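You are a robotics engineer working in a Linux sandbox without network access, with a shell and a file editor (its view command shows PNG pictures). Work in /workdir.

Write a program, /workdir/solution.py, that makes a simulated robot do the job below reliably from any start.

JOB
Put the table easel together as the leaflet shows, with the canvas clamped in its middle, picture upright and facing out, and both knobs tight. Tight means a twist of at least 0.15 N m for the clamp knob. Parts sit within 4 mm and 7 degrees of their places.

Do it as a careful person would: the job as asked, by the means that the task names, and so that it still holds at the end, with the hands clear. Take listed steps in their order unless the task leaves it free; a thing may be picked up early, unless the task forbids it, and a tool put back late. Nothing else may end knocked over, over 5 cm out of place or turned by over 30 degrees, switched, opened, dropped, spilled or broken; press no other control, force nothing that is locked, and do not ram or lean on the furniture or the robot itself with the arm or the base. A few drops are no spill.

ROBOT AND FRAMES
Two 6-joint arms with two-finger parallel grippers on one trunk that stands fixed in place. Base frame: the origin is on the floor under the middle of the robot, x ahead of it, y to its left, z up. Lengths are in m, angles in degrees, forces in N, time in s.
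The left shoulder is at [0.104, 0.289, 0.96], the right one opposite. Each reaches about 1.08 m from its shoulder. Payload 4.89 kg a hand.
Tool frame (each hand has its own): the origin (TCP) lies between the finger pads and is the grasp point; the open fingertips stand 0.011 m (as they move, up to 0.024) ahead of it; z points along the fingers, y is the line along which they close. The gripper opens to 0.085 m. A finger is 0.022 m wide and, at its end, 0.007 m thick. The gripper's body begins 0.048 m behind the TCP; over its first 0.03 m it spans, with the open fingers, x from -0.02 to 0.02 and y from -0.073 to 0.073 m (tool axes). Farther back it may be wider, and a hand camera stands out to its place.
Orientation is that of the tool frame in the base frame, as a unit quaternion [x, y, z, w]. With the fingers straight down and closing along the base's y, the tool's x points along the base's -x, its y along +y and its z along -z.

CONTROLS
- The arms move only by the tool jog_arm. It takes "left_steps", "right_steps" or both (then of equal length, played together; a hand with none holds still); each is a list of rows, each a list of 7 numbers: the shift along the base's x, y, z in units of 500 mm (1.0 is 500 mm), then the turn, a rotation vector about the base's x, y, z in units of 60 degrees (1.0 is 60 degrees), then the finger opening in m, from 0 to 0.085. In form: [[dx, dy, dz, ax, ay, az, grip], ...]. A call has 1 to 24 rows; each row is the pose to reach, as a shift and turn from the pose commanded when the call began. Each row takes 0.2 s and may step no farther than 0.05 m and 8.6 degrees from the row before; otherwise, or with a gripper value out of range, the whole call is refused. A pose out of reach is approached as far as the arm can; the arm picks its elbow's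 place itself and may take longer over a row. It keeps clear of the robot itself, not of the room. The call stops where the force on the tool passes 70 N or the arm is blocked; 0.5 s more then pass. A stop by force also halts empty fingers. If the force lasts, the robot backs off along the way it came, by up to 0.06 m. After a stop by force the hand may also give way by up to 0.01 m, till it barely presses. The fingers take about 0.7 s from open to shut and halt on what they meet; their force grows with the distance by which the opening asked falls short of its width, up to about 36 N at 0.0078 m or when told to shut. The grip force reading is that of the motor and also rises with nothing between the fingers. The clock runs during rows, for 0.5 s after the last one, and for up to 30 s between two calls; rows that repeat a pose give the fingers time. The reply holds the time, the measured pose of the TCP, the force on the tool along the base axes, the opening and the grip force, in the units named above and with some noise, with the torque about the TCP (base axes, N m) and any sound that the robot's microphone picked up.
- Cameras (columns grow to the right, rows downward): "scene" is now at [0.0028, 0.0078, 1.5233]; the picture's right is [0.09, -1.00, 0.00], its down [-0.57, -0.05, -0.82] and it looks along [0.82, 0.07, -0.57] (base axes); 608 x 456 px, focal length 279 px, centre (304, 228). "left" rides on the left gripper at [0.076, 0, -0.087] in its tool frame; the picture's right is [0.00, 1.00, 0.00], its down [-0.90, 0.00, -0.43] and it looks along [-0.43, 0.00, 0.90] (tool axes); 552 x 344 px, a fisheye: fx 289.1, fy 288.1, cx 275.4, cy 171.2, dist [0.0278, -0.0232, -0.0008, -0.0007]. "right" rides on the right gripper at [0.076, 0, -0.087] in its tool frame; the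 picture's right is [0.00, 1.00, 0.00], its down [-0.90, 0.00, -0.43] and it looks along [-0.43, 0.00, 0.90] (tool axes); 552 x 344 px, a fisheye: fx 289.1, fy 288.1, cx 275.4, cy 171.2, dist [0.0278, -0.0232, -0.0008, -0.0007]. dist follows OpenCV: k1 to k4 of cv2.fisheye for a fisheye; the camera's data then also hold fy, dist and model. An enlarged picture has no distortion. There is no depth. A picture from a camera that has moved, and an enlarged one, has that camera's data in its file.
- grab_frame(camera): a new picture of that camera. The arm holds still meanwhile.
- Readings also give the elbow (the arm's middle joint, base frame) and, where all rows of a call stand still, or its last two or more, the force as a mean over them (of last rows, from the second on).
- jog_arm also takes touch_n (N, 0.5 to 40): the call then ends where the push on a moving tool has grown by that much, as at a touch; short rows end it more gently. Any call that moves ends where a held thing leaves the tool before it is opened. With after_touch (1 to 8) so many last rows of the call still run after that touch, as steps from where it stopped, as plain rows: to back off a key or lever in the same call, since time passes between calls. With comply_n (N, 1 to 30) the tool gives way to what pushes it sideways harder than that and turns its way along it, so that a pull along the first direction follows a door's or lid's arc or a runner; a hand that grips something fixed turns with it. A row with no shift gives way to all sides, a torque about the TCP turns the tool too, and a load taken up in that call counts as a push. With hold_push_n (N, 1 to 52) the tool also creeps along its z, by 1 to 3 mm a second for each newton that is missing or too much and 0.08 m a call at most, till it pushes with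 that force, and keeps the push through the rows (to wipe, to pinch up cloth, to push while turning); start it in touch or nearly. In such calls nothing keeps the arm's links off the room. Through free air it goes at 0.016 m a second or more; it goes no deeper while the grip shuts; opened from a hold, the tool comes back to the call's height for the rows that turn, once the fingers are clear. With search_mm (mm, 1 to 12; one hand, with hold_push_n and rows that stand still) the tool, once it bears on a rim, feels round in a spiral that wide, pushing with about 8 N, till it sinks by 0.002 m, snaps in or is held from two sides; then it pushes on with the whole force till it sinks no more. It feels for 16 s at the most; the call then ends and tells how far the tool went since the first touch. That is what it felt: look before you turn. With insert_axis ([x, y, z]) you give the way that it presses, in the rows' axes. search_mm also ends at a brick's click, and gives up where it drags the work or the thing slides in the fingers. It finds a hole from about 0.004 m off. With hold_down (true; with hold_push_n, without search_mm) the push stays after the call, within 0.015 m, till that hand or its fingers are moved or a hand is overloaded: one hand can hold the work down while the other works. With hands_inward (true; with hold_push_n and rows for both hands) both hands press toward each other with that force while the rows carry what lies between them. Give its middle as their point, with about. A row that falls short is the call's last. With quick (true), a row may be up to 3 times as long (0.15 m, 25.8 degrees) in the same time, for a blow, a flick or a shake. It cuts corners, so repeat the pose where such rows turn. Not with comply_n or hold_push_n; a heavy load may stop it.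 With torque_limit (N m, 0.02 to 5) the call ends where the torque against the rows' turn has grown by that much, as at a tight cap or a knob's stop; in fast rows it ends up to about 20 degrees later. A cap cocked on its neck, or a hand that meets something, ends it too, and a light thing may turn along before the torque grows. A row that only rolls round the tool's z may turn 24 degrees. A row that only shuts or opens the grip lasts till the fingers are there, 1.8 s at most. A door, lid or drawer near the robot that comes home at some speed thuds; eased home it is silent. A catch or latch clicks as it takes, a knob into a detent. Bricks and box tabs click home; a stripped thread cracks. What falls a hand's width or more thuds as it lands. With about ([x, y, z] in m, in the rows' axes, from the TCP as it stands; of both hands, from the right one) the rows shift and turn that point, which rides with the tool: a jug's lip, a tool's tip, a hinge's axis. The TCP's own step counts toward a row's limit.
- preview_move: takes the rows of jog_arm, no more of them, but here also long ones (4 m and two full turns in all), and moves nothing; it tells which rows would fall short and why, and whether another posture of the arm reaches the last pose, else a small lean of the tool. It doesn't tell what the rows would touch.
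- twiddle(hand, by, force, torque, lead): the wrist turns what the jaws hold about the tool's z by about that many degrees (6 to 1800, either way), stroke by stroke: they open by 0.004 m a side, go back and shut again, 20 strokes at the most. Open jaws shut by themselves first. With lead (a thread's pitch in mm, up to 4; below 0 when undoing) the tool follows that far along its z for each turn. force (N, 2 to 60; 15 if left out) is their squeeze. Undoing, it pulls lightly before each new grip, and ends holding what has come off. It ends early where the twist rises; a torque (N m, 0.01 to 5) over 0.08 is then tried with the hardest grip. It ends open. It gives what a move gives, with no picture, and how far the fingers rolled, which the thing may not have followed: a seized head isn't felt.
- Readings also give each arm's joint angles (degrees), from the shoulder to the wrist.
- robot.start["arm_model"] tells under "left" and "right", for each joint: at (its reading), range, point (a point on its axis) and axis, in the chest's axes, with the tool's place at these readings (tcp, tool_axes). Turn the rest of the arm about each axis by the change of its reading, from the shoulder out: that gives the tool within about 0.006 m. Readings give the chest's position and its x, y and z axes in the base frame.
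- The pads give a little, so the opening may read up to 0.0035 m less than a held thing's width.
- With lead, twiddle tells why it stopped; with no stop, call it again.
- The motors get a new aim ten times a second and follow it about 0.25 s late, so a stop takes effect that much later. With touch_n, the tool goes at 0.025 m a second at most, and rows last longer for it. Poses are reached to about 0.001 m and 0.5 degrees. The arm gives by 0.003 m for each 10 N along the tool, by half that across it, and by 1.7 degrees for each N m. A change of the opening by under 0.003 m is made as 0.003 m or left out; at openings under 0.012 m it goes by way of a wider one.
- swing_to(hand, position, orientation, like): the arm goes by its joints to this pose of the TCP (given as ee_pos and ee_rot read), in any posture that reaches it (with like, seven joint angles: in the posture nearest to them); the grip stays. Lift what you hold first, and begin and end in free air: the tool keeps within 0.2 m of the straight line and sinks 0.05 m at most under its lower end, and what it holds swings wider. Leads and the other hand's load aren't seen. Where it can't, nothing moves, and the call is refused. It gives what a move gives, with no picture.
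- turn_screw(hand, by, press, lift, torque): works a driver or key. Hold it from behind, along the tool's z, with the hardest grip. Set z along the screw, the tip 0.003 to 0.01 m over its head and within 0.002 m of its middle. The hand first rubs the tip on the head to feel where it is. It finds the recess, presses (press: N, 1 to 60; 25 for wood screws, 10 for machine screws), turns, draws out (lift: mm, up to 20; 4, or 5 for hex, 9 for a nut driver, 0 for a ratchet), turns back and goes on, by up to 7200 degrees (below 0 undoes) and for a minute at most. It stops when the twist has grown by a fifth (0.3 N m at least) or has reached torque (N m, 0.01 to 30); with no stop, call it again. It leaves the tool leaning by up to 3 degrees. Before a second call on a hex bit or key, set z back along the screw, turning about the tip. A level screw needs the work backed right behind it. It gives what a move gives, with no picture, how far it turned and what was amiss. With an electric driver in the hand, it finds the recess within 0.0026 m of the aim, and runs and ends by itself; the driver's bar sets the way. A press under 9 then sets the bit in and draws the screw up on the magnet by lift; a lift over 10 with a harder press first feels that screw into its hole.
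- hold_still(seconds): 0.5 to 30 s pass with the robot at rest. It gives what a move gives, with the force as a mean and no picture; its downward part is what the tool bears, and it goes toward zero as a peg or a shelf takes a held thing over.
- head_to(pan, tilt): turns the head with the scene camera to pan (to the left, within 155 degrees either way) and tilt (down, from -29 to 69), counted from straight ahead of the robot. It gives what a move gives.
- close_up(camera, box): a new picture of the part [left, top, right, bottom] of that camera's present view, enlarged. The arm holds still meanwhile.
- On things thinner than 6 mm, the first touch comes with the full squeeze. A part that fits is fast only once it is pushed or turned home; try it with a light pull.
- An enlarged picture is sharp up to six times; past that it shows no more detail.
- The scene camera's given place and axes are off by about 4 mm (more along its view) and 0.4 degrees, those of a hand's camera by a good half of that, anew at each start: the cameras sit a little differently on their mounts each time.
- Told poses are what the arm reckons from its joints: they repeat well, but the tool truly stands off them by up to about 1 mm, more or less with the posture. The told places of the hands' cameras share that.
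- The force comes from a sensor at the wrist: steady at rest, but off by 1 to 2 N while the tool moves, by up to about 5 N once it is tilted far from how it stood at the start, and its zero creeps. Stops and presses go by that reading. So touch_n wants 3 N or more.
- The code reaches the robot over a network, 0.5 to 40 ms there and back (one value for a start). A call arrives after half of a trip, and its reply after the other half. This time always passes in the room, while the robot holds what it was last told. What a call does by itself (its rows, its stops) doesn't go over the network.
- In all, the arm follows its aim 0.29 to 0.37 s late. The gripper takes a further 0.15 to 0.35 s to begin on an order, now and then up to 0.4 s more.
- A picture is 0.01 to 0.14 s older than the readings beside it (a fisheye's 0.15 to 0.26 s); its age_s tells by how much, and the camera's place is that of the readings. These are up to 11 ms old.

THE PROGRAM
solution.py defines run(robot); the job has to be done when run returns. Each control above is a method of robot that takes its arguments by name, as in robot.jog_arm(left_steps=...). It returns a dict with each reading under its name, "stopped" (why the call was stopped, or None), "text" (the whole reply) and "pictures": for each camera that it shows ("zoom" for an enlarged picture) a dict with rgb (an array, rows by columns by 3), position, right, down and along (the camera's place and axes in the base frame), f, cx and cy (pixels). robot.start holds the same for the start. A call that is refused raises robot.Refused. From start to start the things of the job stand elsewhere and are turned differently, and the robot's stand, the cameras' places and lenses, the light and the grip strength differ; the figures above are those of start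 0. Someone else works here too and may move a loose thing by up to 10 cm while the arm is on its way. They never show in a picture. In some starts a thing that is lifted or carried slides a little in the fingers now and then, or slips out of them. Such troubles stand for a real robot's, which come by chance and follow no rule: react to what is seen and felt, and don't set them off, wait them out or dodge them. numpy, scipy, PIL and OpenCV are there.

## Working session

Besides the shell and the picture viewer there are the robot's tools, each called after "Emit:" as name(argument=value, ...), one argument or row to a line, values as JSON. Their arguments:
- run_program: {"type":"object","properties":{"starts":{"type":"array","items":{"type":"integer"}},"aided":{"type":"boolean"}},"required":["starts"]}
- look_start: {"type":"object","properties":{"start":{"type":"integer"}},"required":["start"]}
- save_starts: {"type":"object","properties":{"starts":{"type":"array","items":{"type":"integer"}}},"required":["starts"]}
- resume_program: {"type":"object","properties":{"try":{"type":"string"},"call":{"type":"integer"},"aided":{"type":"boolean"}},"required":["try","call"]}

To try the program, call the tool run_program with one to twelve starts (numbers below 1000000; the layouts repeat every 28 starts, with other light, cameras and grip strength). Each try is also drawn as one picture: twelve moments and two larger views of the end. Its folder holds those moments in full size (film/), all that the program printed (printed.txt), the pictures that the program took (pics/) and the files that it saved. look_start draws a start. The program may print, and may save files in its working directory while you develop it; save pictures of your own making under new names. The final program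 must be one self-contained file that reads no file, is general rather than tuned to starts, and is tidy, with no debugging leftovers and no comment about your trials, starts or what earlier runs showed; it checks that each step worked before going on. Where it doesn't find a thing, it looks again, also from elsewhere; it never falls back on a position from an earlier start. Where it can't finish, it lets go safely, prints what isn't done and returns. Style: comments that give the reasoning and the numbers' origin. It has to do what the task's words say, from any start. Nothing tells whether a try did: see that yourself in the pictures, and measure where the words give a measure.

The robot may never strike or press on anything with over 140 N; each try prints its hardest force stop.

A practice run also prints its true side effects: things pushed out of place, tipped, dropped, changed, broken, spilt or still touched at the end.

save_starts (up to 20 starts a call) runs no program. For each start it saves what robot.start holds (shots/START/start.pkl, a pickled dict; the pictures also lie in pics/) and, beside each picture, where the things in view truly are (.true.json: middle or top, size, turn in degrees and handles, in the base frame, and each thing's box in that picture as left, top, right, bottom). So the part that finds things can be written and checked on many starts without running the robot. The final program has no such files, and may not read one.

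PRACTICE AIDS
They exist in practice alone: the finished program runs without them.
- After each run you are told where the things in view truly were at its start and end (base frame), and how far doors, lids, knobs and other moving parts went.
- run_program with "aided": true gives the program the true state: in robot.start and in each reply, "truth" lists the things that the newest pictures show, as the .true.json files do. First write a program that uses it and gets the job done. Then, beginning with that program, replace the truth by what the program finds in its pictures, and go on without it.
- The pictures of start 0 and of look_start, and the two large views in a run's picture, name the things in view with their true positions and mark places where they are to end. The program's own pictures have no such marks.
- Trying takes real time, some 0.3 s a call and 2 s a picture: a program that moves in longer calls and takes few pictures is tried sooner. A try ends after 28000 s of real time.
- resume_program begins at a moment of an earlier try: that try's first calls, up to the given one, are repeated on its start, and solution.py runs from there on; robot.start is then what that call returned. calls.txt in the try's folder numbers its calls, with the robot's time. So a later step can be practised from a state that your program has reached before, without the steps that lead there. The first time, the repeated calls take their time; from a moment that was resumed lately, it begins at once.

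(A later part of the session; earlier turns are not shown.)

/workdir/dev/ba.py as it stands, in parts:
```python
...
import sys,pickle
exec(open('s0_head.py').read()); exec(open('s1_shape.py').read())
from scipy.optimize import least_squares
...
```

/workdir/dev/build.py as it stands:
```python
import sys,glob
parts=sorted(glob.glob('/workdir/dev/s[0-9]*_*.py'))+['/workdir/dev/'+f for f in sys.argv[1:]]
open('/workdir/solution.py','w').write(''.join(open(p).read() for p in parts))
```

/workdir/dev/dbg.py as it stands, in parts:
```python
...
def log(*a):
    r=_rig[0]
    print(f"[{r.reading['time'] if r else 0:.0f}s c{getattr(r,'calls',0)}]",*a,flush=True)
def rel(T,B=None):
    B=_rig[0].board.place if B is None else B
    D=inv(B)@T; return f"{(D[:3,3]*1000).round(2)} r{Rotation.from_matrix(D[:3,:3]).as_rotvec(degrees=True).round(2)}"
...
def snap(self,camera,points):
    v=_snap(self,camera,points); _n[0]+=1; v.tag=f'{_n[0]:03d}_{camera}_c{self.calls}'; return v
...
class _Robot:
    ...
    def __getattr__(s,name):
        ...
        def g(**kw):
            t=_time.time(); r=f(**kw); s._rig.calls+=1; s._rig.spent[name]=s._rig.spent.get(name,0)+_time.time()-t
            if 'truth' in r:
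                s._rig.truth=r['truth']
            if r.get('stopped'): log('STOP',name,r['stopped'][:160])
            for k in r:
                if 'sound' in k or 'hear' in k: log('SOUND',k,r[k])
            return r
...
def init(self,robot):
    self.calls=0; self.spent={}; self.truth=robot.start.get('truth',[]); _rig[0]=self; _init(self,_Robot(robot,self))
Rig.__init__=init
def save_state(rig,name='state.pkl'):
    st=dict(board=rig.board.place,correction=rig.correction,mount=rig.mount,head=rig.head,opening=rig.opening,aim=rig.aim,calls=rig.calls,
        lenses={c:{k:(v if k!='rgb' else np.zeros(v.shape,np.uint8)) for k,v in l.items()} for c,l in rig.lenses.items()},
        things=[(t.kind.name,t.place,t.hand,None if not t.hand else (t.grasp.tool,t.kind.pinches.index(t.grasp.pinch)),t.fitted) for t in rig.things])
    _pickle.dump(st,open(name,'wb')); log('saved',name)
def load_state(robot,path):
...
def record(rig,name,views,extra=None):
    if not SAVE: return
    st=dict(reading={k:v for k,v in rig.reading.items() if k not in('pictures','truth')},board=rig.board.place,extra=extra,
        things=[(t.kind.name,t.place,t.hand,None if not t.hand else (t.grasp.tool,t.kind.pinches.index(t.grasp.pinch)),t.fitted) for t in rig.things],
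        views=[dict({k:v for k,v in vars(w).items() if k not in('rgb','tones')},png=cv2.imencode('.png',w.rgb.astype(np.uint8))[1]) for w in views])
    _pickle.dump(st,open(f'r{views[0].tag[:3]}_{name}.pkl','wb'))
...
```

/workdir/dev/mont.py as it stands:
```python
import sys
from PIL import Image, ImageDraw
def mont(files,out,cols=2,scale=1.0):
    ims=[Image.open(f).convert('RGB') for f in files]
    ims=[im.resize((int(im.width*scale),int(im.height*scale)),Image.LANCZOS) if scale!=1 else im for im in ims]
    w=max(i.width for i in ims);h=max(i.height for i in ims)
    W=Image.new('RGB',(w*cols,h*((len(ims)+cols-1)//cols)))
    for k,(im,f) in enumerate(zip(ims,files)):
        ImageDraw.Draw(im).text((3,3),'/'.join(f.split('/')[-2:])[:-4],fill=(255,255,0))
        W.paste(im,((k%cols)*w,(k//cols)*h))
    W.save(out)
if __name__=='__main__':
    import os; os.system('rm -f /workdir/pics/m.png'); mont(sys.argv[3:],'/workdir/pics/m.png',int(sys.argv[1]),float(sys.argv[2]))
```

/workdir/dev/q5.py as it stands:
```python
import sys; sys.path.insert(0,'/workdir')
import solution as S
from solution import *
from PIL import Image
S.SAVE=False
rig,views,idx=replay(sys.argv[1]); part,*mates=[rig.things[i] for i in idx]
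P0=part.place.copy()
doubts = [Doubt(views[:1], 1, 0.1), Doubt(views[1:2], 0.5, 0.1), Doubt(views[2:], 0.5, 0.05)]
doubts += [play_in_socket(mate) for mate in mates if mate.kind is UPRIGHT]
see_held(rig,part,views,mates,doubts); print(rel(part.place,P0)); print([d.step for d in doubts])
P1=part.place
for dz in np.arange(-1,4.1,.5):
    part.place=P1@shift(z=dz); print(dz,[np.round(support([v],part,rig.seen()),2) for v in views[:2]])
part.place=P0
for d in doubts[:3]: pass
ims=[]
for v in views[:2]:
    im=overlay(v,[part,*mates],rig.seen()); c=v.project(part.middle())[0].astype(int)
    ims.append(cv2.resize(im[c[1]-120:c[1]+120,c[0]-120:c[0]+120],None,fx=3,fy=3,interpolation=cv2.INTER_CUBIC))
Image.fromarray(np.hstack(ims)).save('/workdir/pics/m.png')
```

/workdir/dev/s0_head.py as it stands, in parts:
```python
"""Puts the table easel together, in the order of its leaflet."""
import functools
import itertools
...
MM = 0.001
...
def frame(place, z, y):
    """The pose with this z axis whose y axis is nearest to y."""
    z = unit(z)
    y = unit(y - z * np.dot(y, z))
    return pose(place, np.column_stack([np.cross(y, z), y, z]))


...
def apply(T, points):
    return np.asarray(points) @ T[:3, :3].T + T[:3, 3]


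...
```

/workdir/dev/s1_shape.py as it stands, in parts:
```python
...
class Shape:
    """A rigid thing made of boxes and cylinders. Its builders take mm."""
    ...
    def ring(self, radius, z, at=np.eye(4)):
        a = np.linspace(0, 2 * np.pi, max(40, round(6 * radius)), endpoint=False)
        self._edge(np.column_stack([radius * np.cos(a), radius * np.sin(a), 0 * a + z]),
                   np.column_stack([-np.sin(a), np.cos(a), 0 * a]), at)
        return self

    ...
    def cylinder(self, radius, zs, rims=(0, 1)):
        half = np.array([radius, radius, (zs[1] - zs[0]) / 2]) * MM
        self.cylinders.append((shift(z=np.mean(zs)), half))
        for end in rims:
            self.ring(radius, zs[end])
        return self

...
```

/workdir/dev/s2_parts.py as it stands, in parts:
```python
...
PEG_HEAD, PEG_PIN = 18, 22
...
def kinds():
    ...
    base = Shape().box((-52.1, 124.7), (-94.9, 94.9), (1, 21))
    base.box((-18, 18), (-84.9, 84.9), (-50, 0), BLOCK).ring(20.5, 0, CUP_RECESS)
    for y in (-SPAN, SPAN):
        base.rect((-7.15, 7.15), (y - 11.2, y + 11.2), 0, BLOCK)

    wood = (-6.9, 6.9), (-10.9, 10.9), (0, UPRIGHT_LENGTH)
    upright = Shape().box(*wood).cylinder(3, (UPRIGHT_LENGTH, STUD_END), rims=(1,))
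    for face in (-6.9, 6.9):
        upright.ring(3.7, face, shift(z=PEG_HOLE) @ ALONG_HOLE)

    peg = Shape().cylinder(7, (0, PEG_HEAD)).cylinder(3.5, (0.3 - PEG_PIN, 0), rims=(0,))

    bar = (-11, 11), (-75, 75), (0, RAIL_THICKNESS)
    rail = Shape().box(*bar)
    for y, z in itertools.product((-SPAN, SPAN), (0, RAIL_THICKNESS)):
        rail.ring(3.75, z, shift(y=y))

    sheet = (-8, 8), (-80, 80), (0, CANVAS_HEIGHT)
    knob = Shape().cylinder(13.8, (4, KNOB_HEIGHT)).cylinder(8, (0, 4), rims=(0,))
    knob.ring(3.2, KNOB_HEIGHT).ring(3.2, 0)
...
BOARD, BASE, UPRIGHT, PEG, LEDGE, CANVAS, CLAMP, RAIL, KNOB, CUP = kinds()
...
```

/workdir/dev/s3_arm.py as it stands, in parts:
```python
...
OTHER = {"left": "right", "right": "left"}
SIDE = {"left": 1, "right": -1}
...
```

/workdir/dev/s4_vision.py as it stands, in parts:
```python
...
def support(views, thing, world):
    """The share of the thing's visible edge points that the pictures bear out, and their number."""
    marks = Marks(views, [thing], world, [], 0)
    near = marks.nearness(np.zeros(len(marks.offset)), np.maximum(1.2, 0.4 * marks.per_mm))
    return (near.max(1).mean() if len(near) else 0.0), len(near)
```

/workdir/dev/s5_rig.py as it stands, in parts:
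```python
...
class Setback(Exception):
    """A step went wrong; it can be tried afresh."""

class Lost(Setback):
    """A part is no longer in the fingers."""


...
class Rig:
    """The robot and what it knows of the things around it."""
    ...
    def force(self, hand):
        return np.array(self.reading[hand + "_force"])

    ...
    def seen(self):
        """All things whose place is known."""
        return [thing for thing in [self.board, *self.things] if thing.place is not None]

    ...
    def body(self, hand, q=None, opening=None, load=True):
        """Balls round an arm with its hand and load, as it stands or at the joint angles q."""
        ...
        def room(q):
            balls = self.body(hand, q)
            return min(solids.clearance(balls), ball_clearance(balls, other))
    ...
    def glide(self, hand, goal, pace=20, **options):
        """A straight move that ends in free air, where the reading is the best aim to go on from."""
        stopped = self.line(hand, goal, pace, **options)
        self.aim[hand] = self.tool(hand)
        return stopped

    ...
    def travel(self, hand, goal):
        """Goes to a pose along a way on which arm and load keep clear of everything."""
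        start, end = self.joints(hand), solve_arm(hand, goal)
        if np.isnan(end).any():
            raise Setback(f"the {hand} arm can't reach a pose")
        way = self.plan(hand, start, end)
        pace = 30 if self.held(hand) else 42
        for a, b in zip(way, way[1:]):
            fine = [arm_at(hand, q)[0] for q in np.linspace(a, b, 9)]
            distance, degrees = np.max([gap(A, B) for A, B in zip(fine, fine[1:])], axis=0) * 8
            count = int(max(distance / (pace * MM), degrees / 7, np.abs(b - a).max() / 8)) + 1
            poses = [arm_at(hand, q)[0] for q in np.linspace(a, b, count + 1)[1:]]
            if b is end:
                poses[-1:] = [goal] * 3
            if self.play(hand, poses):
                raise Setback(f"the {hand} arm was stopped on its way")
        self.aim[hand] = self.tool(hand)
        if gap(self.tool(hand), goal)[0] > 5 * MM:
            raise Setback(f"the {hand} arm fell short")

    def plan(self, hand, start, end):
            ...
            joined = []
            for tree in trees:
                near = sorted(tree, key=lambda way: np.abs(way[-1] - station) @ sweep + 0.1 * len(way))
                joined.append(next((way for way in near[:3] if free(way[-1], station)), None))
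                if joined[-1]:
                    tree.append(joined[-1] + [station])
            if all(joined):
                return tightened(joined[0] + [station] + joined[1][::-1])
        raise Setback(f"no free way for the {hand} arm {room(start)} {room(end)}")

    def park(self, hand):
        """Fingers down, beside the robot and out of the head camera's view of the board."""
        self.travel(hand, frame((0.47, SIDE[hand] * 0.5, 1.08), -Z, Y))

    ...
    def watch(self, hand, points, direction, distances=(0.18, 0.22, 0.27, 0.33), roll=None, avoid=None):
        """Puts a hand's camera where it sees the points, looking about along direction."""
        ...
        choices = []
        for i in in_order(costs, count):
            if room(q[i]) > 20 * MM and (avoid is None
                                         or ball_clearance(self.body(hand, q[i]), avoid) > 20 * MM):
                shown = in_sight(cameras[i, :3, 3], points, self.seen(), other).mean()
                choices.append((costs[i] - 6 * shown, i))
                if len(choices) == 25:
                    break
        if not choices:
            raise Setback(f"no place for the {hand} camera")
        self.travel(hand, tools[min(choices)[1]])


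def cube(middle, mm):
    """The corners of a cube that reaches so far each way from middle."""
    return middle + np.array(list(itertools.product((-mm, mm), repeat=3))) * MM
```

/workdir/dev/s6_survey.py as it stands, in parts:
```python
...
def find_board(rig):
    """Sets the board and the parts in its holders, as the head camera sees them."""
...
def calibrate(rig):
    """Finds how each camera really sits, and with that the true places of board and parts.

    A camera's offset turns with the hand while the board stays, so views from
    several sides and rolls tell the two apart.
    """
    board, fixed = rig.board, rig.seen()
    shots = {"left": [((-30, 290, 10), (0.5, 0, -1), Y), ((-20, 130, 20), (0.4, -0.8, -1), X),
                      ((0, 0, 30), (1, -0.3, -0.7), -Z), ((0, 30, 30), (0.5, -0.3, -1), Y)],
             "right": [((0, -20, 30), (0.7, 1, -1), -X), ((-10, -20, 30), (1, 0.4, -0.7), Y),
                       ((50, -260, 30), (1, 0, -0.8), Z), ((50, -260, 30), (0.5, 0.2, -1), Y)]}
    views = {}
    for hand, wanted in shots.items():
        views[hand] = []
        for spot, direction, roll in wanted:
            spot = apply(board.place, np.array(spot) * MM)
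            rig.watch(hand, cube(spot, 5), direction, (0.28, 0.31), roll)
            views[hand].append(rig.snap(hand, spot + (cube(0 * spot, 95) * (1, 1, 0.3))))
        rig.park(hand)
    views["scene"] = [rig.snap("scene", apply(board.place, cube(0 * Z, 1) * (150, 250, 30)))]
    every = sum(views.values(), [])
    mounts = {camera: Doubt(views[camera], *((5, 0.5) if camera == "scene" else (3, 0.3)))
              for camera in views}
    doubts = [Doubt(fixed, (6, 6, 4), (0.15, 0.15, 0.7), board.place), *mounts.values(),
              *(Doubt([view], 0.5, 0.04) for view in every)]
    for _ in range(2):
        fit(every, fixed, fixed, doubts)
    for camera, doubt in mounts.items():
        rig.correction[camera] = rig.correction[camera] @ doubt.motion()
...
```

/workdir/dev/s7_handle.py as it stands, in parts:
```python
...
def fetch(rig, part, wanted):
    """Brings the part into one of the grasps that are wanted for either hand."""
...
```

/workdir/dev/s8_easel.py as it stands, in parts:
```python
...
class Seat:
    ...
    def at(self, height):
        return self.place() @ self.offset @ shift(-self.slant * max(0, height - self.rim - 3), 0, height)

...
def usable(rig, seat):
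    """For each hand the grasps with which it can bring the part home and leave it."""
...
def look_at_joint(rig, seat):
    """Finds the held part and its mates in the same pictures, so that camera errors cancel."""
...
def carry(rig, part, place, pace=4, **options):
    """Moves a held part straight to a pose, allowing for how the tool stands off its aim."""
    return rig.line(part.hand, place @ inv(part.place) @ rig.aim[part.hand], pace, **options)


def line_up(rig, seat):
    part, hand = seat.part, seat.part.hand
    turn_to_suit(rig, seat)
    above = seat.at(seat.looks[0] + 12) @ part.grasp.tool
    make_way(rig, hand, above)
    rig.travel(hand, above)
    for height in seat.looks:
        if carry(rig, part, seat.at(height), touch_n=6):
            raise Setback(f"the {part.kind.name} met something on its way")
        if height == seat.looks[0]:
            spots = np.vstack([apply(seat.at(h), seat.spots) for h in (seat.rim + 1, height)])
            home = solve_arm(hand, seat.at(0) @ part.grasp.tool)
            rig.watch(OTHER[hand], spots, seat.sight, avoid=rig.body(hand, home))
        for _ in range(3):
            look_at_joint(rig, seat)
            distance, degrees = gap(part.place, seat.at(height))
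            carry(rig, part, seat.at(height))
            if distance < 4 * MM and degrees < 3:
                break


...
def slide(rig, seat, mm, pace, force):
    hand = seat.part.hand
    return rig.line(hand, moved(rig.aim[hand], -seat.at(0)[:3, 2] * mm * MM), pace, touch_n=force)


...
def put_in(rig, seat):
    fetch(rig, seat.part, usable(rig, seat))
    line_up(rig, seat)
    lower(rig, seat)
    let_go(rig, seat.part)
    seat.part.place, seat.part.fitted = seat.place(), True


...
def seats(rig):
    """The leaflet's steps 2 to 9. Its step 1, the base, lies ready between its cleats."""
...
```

View /workdir/runs/012_start18/film.png

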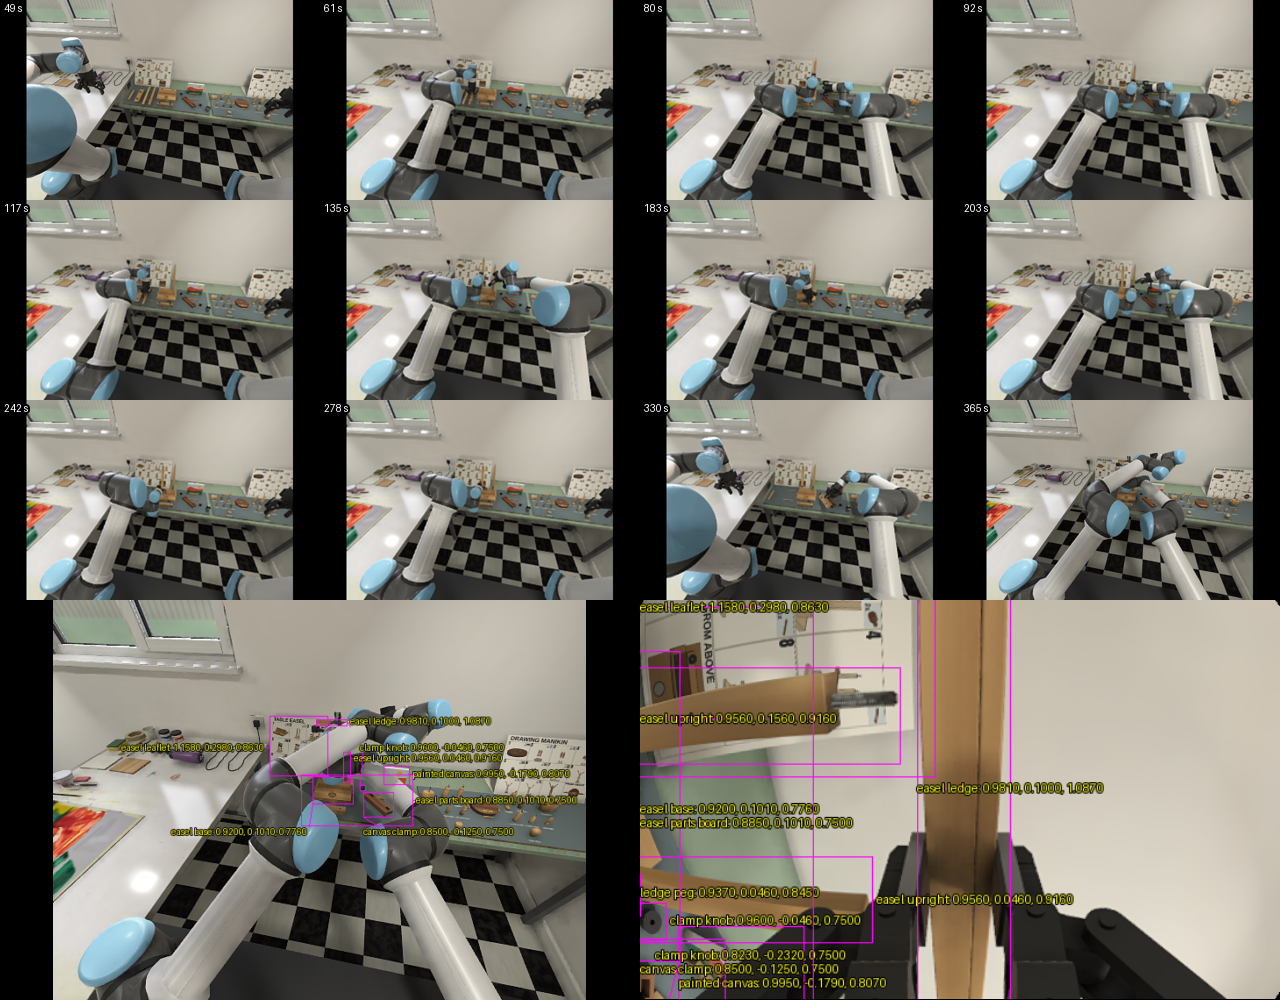

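```bash
cd /workdir/dev; python3 - <<'E'
import re
def sub(f,a,b,n=1):
    s=open(f).read(); assert a in s,(f,a); open(f,'w').write(s.replace(a,b,n))
sub('s8_easel.py','rig.watch(OTHER[hand], spots, seat.sight, avoid=rig.body(hand, home))',
 'sight = np.array(seat.sight) * (1, SIDE[hand], 1)\n            rig.watch(OTHER[hand], spots, sight, avoid=rig.body(hand, home))')
sub('s5_rig.py','''        if not choices:
            raise Setback(f"no place for the {hand} camera")
        self.travel(hand, tools[min(choices)[1]])
''','''        for _, i in sorted(choices)[:3]:
            with contextlib.suppress(Short):
                return self.travel(hand, tools[i])
        raise Setback(f"no place for the {hand} camera")
''')
sub('s5_rig.py','''class Lost(Setback):''','''class Short(Setback):
    """An arm didn't get where it was to go, and has met nothing."""


class Lost(Setback):''')
sub('s5_rig.py','raise Setback(f"the {hand} arm fell short")','raise Short(f"the {hand} arm fell short")')
sub('s5_rig.py','''raise Setback(f"the {hand} arm can't reach a pose")''','''raise Short(f"the {hand} arm can't reach a pose")''')
sub('s5_rig.py','''raise Setback(f"no free way for the {hand} arm {room(start)} {room(end)}")''','''raise Short(f"no free way for the {hand} arm")''')
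sub('s0_head.py','import functools','import contextlib\nimport functools')
sub('s2_parts.py','''    peg = Shape().cylinder(7, (0, PEG_HEAD)).cylinder(3.5, (0.3 - PEG_PIN, 0), rims=(0,))
''','''    peg = Shape().cylinder(7, (0, PEG_HEAD)).cylinder(3.5, (0.8 - PEG_PIN, 0), rims=())
    peg.ring(2.9, -PEG_PIN)                                         # the pin's tip is chamfered
''')
sub('s2_parts.py','upright.ring(3.7, face,','upright.ring(4.1, face,')
E
cat > t4.py <<'E'
def ft(rig,hand,R):
    return f"F{rig.force(hand)@R} T{np.round(np.array(rig.reading[hand+'_ft_torque'])@R,3).tolist()} w{rig.reading[hand+'_grip_width']}"
def run(robot):
    t=_time.time(); rig=load_state(robot,'/workdir/runs/012_start18/state3.pkl')
    for i,seat in enumerate(seats(rig)):
        if seat.part.fitted: continue
        if seat.part.kind is KNOB: break
        put_in(rig,seat); save_state(rig,f'state{i}.pkl')
    fetch(rig, seat.part, usable(rig, seat))
    line_up(rig, seat); save_state(rig,f'over{i}.pkl')
    carry(rig,seat.part,seat.at(17),2)
    for k in range(8):
        if slide(rig,seat,2,0.5,4): break
    look_at_joint(rig,seat)
    log(rig.spent,_time.time()-t,_time.process_time())
E
python3 build.py dbg.py t3.py t4.py; python3 q5.py ../runs/012_start18/r010_peg.pkl | head -3;  python3 q5.py ../runs/012_start18/r014_peg.pkl | head -3
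```

```text
[201s c0] see_held 0.84 [(0.83, 67.0), (0.87, 37.0), (0.0, 0.0)] grasp [ 5.38  0.27 30.55] r[  -0.23 -163.87    1.64]
[0.58 0.34 0.01] r[ 1.15 -1.12  0.01]
[array([-0.86,  0.62,  0.75, -0.17, -0.05, -0.39]), array([ 1.03,  0.07,  1.1 ,  0.23,  0.11, -0.3 ]), array([ 0.3 , -0.23,  0.03,  0.35,  0.58,  0.1 ]), array([ 0.23,  0.02,  0.74, -0.04,  1.07,  0.68])]
[252s c0] see_held 0.82 [(0.79, 72.0), (0.87, 36.0), (0.0, 0.0)] grasp [ 5.91  0.49 30.64] r[  -0.32 -163.24    2.05]
[ 0.52  0.28 -0.07] r[ 1.44 -1.76  0.04]
[array([-1.63,  0.08, -0.12, -0.1 ,  0.62, -0.07]), array([ 1.  , -0.15,  1.16,  0.29,  0.11, -0.1 ]), array([ 0.39, -0.57,  0.4 ,  0.46,  0.43,  0.05]), array([-0.06, -0.09,  0.18, -0.05,  1.32,  1.1 ])]
```

Emit:
resume_program(
  try="012_start18",
  call=124,
)

```text
start 18: the program crashed; ended at 281 s after 6 calls; force stops 1, the hardest at 70 N; side effects: none; picture: runs/013_start18/film.png
truly, at the start (base frame, m): easel upright middle [0.885, 0.306, 0.757], turned -90.0 degrees; ledge peg middle [0.765, 0.151, 0.768], turned -90.0 degrees; easel upright middle [0.885, 0.246, 0.757], turned -90.0 degrees; ledge peg middle [0.765, 0.051, 0.768], turned -90.0 degrees; easel ledge middle [0.855, 0.377, 0.753], turned 0.0 degrees; painted canvas middle [0.995, -0.179, 0.807], turned -90.0 degrees; canvas clamp middle [0.85, -0.125, 0.75], turned -138.0 degrees; easel top rail middle [0.855, 0.466, 0.748], turned 0.0 degrees; rinsing cup middle [0.769, -0.291, 0.763], turned 63.0 degrees; clamp knob middle [0.96, -0.046, 0.75], turned -110.0 degrees; clamp knob middle [0.823, -0.232, 0.75], turned -15.0 degrees; manikin hand middle [0.855, -0.384, 0.764], turned -90.0 degrees; manikin waist middle [0.773, -0.479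, 0.751], turned -90.0 degrees; manikin forearm middle [0.855, -0.449, 0.77], turned -90.0 degrees
truly, at the end (base frame, m): easel upright middle [0.825, 0.284, 0.757], turned -90.0 degrees; ledge peg middle [0.722, 0.128, 0.768], turned -77.0 degrees; easel upright middle [0.846, 0.225, 0.757], turned -90.0 degrees; ledge peg middle [0.722, 0.028, 0.768], turned -79.0 degrees; easel ledge middle [0.811, 0.356, 0.753], turned 1.0 degrees; painted canvas middle [0.949, -0.198, 0.807], turned -89.0 degrees; canvas clamp middle [0.812, -0.146, 0.75], turned -137.0 degrees; easel top rail middle [0.81, 0.445, 0.748], turned 0.0 degrees; rinsing cup middle [0.735, -0.314, 0.763], turned 64.0 degrees; clamp knob middle [0.92, -0.066, 0.75], turned -109.0 degrees; clamp knob middle [0.788, -0.254, 0.75], turned -14.0 degrees; easel leaflet middle [1.158, 0.298, 0.863], turned -91.0 degrees; easel base middle [0.878, 0.079, 0.776], turned -90.0 degrees; easel parts board middle [0.842, 0.08, 0.75], turned -89.0 degrees; hair dryer cord middle [1.075, 0.734, 0.807]; hair dryer plug middle [1.248, 0.619, 0.93], turned -90.0 degrees
[263s c124] == usable ledge {'left': [0.33, 0.33], 'right': [1.46, 1.46]} 0.0s
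[263s c124] pick ('left', np.float64(0.049), '[ -8.2  -46.5   25.25] r[-127.28 -127.28   -0.  ]', array([0., 0., 1.]), 'skew', 0) 3.7s
Traceback (most recent call last):
  File "solution.py", line 1677, in run
    put_in(rig,seat); save_state(rig,f'state{i}.pkl')
    ~~~~~~^^^^^^^^^^
  File "solution.py", line 1479, in put_in
    fetch(rig, seat.part, usable(rig, seat))
    ~~~~~^^^^^^^^^^^^^^^^^^^^^^^^^^^^^^^^^^^
  File "solution.py", line 1326, in fetch
    pick_up(rig, part, wanted)
    ~~~~~~~^^^^^^^^^^^^^^^^^^^
  File "solution.py", line 1255, in pick_up
    rig.travel(hand, above)
    ~~~~~~~~~~^^^^^^^^^^^^^
  File "solution.py", line 824, in travel
    raise Short(f"the {hand} arm fell short")
<run_path>.Short: the left arm fell short
```

View /workdir/runs/013_start18/film.png

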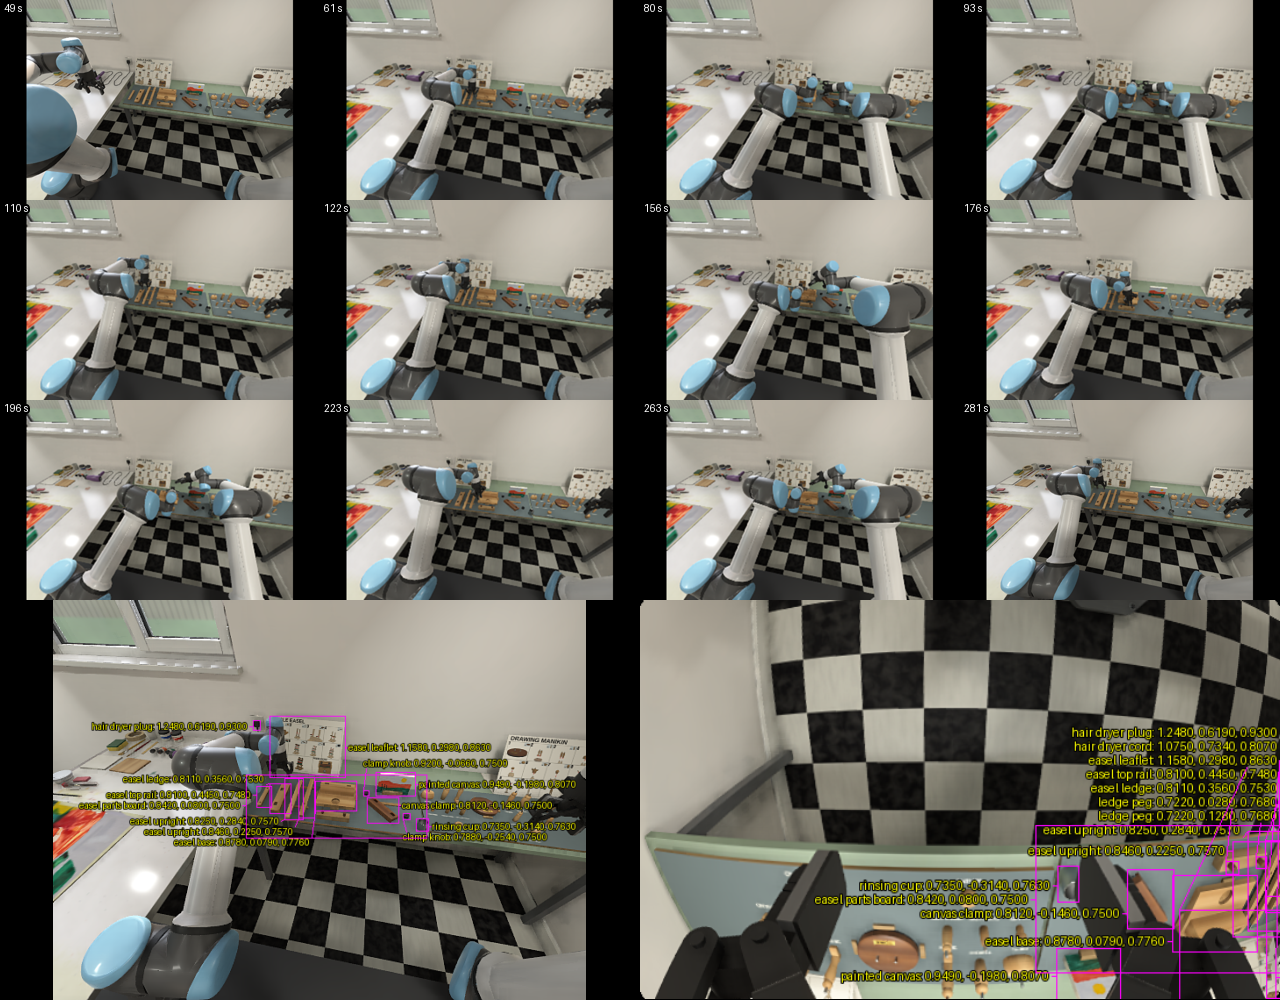

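```bash
cd /workdir/runs; paste 012_start18/calls.txt 013_start18/calls.txt | head -70; cat 006_start18/calls.txt | head -30
```

```text
1 2.5 s jog_arm	1 2.5 s jog_arm
2 5.2 s jog_arm	2 5.2 s jog_arm
3 6.2 s head_to	3 6.2 s head_to
4 7.2 s hold_still	4 7.2 s hold_still
5 7.3 s grab_frame	5 7.3 s grab_frame
6 7.3 s close_up	6 7.3 s close_up
7 11.7 s jog_arm	7 11.7 s jog_arm
8 11.8 s close_up	8 11.8 s close_up
9 15.4 s jog_arm	9 15.4 s jog_arm
10 15.4 s close_up	10 15.4 s close_up
11 21.0 s jog_arm	11 21.0 s jog_arm
12 21.0 s close_up	12 21.0 s close_up
13 24.5 s jog_arm	13 24.5 s jog_arm
14 24.5 s close_up	14 24.5 s close_up
15 28.9 s jog_arm	15 28.9 s jog_arm
16 34.1 s jog_arm	16 34.1 s jog_arm
17 34.1 s close_up	17 34.1 s close_up
18 37.2 s jog_arm	18 37.2 s jog_arm
19 37.2 s close_up	19 37.2 s close_up
20 41.1 s jog_arm	20 41.1 s jog_arm
21 41.1 s close_up	21 41.1 s close_up
22 45.1 s jog_arm	22 45.1 s jog_arm
23 45.1 s close_up	23 45.1 s close_up
24 49.4 s jog_arm	24 49.4 s jog_arm
25 49.5 s close_up	25 49.5 s close_up
26 51.1 s jog_arm	26 51.1 s jog_arm
27 55.6 s jog_arm	27 55.6 s jog_arm
28 55.6 s close_up	28 55.6 s close_up
29 57.3 s jog_arm	29 57.3 s jog_arm
30 60.1 s jog_arm	30 60.1 s jog_arm
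31 61.4 s jog_arm	31 61.4 s jog_arm
32 64.0 s jog_arm	32 64.0 s jog_arm
33 66.2 s jog_arm	33 66.4 s jog_arm
34 67.5 s jog_arm	34 67.6 s jog_arm
35 71.1 s jog_arm	35 71.3 s jog_arm
36 72.5 s jog_arm	36 72.7 s jog_arm
37 74.2 s jog_arm	37 74.3 s jog_arm
38 80.1 s jog_arm	38 80.2 s jog_arm
39 80.1 s close_up	39 80.2 s close_up
40 80.2 s close_up	40 80.3 s close_up
41 80.2 s close_up	41 80.4 s close_up
42 81.9 s jog_arm	42 82.1 s jog_arm
43 83.6 s jog_arm	43 83.7 s jog_arm
44 87.0 s jog_arm	44 87.2 s jog_arm
45 89.4 s jog_arm	45 89.6 s jog_arm
46 92.0 s jog_arm	46 93.0 s jog_arm
47 93.8 s jog_arm	47 94.5 s jog_arm
48 95.9 s jog_arm	48 96.5 s jog_arm
49 101.0 s jog_arm	49 101.6 s jog_arm
50 102.2 s jog_arm	50 103.0 s jog_arm
51 104.2 s jog_arm	51 105.0 s jog_arm
52 105.0 s jog_arm	52 105.8 s jog_arm
53 105.8 s jog_arm	53 106.7 s jog_arm
54 109.7 s jog_arm	54 110.3 s jog_arm
55 111.0 s jog_arm	55 111.5 s jog_arm
56 111.0 s close_up	56 111.5 s close_up
57 112.7 s jog_arm	57 113.2 s jog_arm
58 115.5 s jog_arm	58 116.2 s jog_arm
59 116.7 s jog_arm	59 117.6 s jog_arm
60 119.3 s jog_arm	60 120.2 s jog_arm
61 121.5 s jog_arm	61 122.5 s jog_arm
62 125.0 s jog_arm	62 125.9 s jog_arm
63 126.0 s jog_arm	63 127.0 s jog_arm
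64 127.5 s jog_arm	64 128.4 s jog_arm
65 129.1 s jog_arm	65 130.0 s jog_arm
66 135.2 s jog_arm	66 136.2 s jog_arm
67 135.2 s close_up	67 136.2 s close_up
68 135.3 s close_up	68 136.2 s close_up
69 135.4 s close_up	69 136.3 s close_up
70 137.2 s jog_arm	70 138.2 s jog_arm
1 2.5 s jog_arm
2 5.2 s jog_arm
3 6.2 s head_to
4 7.2 s hold_still
5 7.3 s grab_frame
6 7.3 s close_up
7 11.7 s jog_arm
8 11.8 s close_up
9 15.4 s jog_arm
10 15.4 s close_up
11 21.0 s jog_arm
12 21.0 s close_up
13 24.5 s jog_arm
14 24.5 s close_up
15 28.9 s jog_arm
16 34.1 s jog_arm
17 34.1 s close_up
18 37.2 s jog_arm
19 37.2 s close_up
20 41.1 s jog_arm
21 41.1 s close_up
22 45.1 s jog_arm
23 45.1 s close_up
24 49.4 s jog_arm
25 49.5 s close_up
```

```bash
cd /workdir/runs/006_start18; ls pics | head -30; python3 -c "
from PIL import Image; import glob
for f in sorted(glob.glob('pics/*zoom.png')): print(f, Image.open(f).size)"; python3 /workdir/dev/mont.py 2 1 pics/*6_zoom.png $(ls pics/*zoom.png | tail -3)
```

```text
000_left.json
000_left.png
000_right.json
000_right.png
000_scene.json
000_scene.png
006_scene.json
006_scene.png
007_zoom.json
007_zoom.png
009_zoom.json
009_zoom.png
012_zoom.json
012_zoom.png
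015_zoom.json
015_zoom.png
017_zoom.json
017_zoom.png
022_zoom.json
022_zoom.png
024_zoom.json
024_zoom.png
027_zoom.json
027_zoom.png
029_zoom.json
029_zoom.png
032_zoom.json
032_zoom.png
pics/007_zoom.png (608, 456)
pics/009_zoom.png (552, 552)
pics/012_zoom.png (552, 552)
pics/015_zoom.png (552, 552)
pics/017_zoom.png (552, 552)
pics/022_zoom.png (552, 552)
pics/024_zoom.png (552, 552)
pics/027_zoom.png (552, 552)
pics/029_zoom.png (552, 552)
pics/032_zoom.png (608, 456)Traceback (most recent call last):
  File "/workdir/dev/mont.py", line 13, in <module>
    import os; os.system('rm -f /workdir/pics/m.png'); mont(sys.argv[3:],'/workdir/pics/m.png',int(sys.argv[1]),float(sys.argv[2]))
                                                       ~~~~^^^^^^^^^^^^^^^^^^^^^^^^^^^^^^^^^^^^^^^^^^^^^^^^^^^^^^^^^^^^^^^^^^^^^^^^
  File "/workdir/dev/mont.py", line 4, in mont
    ims=[Image.open(f).convert('RGB') for f in files]
         ~~~~~~~~~~^^^
    fp = builtins.open(filename, "rb")
FileNotFoundError: [Errno 2] No such file or directory: 'pics/*6_zoom.png'
```

View /workdir/pics/m.png

```text
The path /workdir/pics/m.png does not exist. Please provide a valid path.
```

```bash
cd /workdir/runs/006_start18; python3 /workdir/dev/mont.py 2 1 pics/007_zoom.png $(ls pics/*zoom.png | tail -3); cat pics/029_zoom.json | head -c 900
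```

```text
{"position": [0.8057, -0.2038, 1.0122], "right": [-0.0149, 0.9826, 0.1851], "down": [0.8063, -0.0976, 0.5834], "along": [0.5913, 0.158, -0.7909], "f": 555.0, "cx": 283.2, "cy": 373.9, "age_s": 0.194}
```

View /workdir/pics/m.png

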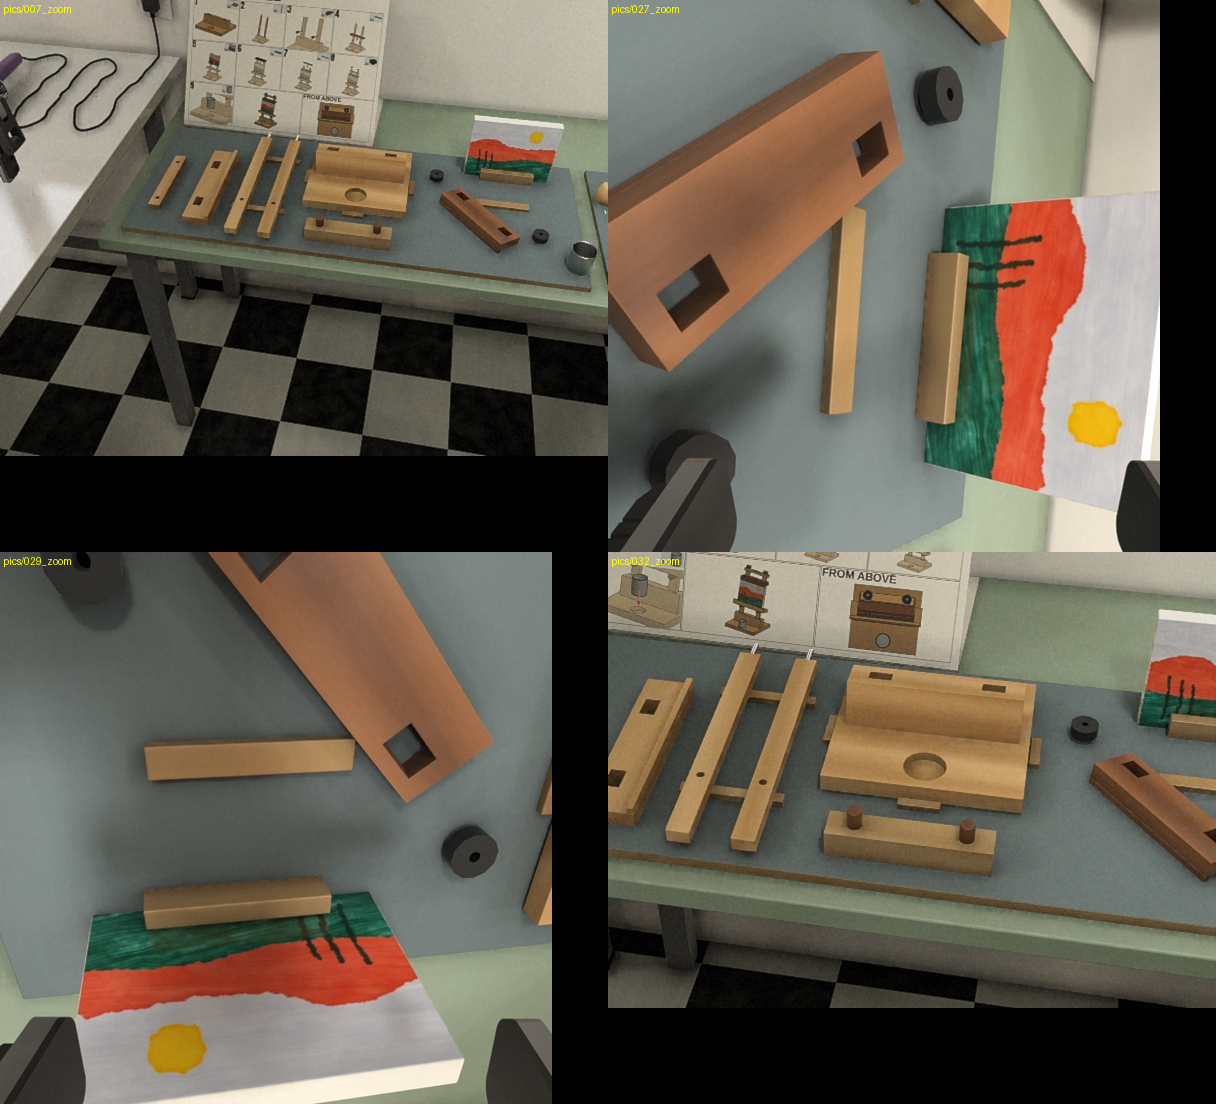

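```bash
cd /workdir/dev; cat > t1.py <<'E'
def run(robot):
    t=_time.time(); rig=Rig(robot)
    for hand in SIDE:
        rig.glide(hand, frame((0.47, SIDE[hand] * 0.5, 1.08), -Z, Y), 42)
    find_board(rig); log('board',rel(rig.board.place,np.eye(4)))
    views=calibrate(rig); log('board',rel(rig.board.place,np.eye(4)))
    for c in rig.correction: log(c,rel(rig.correction[c],np.eye(4)))
    for v in views: log(v.tag,int(v.focal),np.round([support([v],t,rig.seen())[0] for t in rig.seen()],2))
    record(rig,'survey',views,rig.truths)
    save_state(rig); log(rig.spent,_time.time()-t,_time.process_time())
E
python3 - <<'E'
def sub(f,a,b,n=1):
    s=open(f).read(); assert a in s,(f,a); open(f,'w').write(s.replace(a,b,n))
sub('dbg.py',"s._rig.truth=r['truth']","s._rig.truth=r['truth']; s._rig.truths.append(r['truth'])")
sub('dbg.py',"self.calls=0; self.spent={};","self.calls=0; self.spent={}; self.truths=[];")
s=open('s6_survey.py').read()
a=s.index('    shots = {"left"'); b=s.index('    every = sum(')
s=s[:a]+'''    # Spot (mm on the board), direction of view, the picture's right, and reach of the picture.
    shots = {"left": [((-30, 290, 10), (0.5, 0, -1), Y, 95), ((-20, 130, 20), (0.4, -0.8, -1), X, 95),
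                      ((0, 0, 30), (1, -0.3, -0.7), -Z, 95), ((0, 30, 30), (0.5, -0.3, -1), Y, 95)],
             "right": [((0, -20, 30), (0.7, 1, -1), -X, 95), ((-10, -20, 30), (1, 0.4, -0.7), Y, 95),
                       ((-40, -280, 0), (0.1, 0, -1), -Y, 160), ((50, -260, 30), (1, 0, -0.8), Z, 120),
                       ((190, -270, 0), (0.1, 0.6, -1), None, 140)]}
    views = {}
    for hand, wanted in shots.items():
        views[hand] = []
        for spot, direction, roll, reach in wanted:
            spot = apply(board.place, np.array(spot) * MM)
            patch = spot + cube(0 * spot, reach) * (1, 1, 0.2)
            rig.watch(hand, cube(spot + 0.01 * Z, 5), direction, np.array((0.18, 0.21)) + reach * MM, roll)
            views[hand].append(rig.snap(hand, patch))
        rig.park(hand)
    views["scene"] = [rig.snap("scene", apply(board.place, (0.03, y, 0) + cube(0 * Z, 1) * (220, 170, 20)))
                      for y in (-0.28, 0, 0.28)]
'''+s[b:]
open('s6_survey.py','w').write(s)
E
python3 build.py dbg.py t1.py
```

```text
(no output)
```

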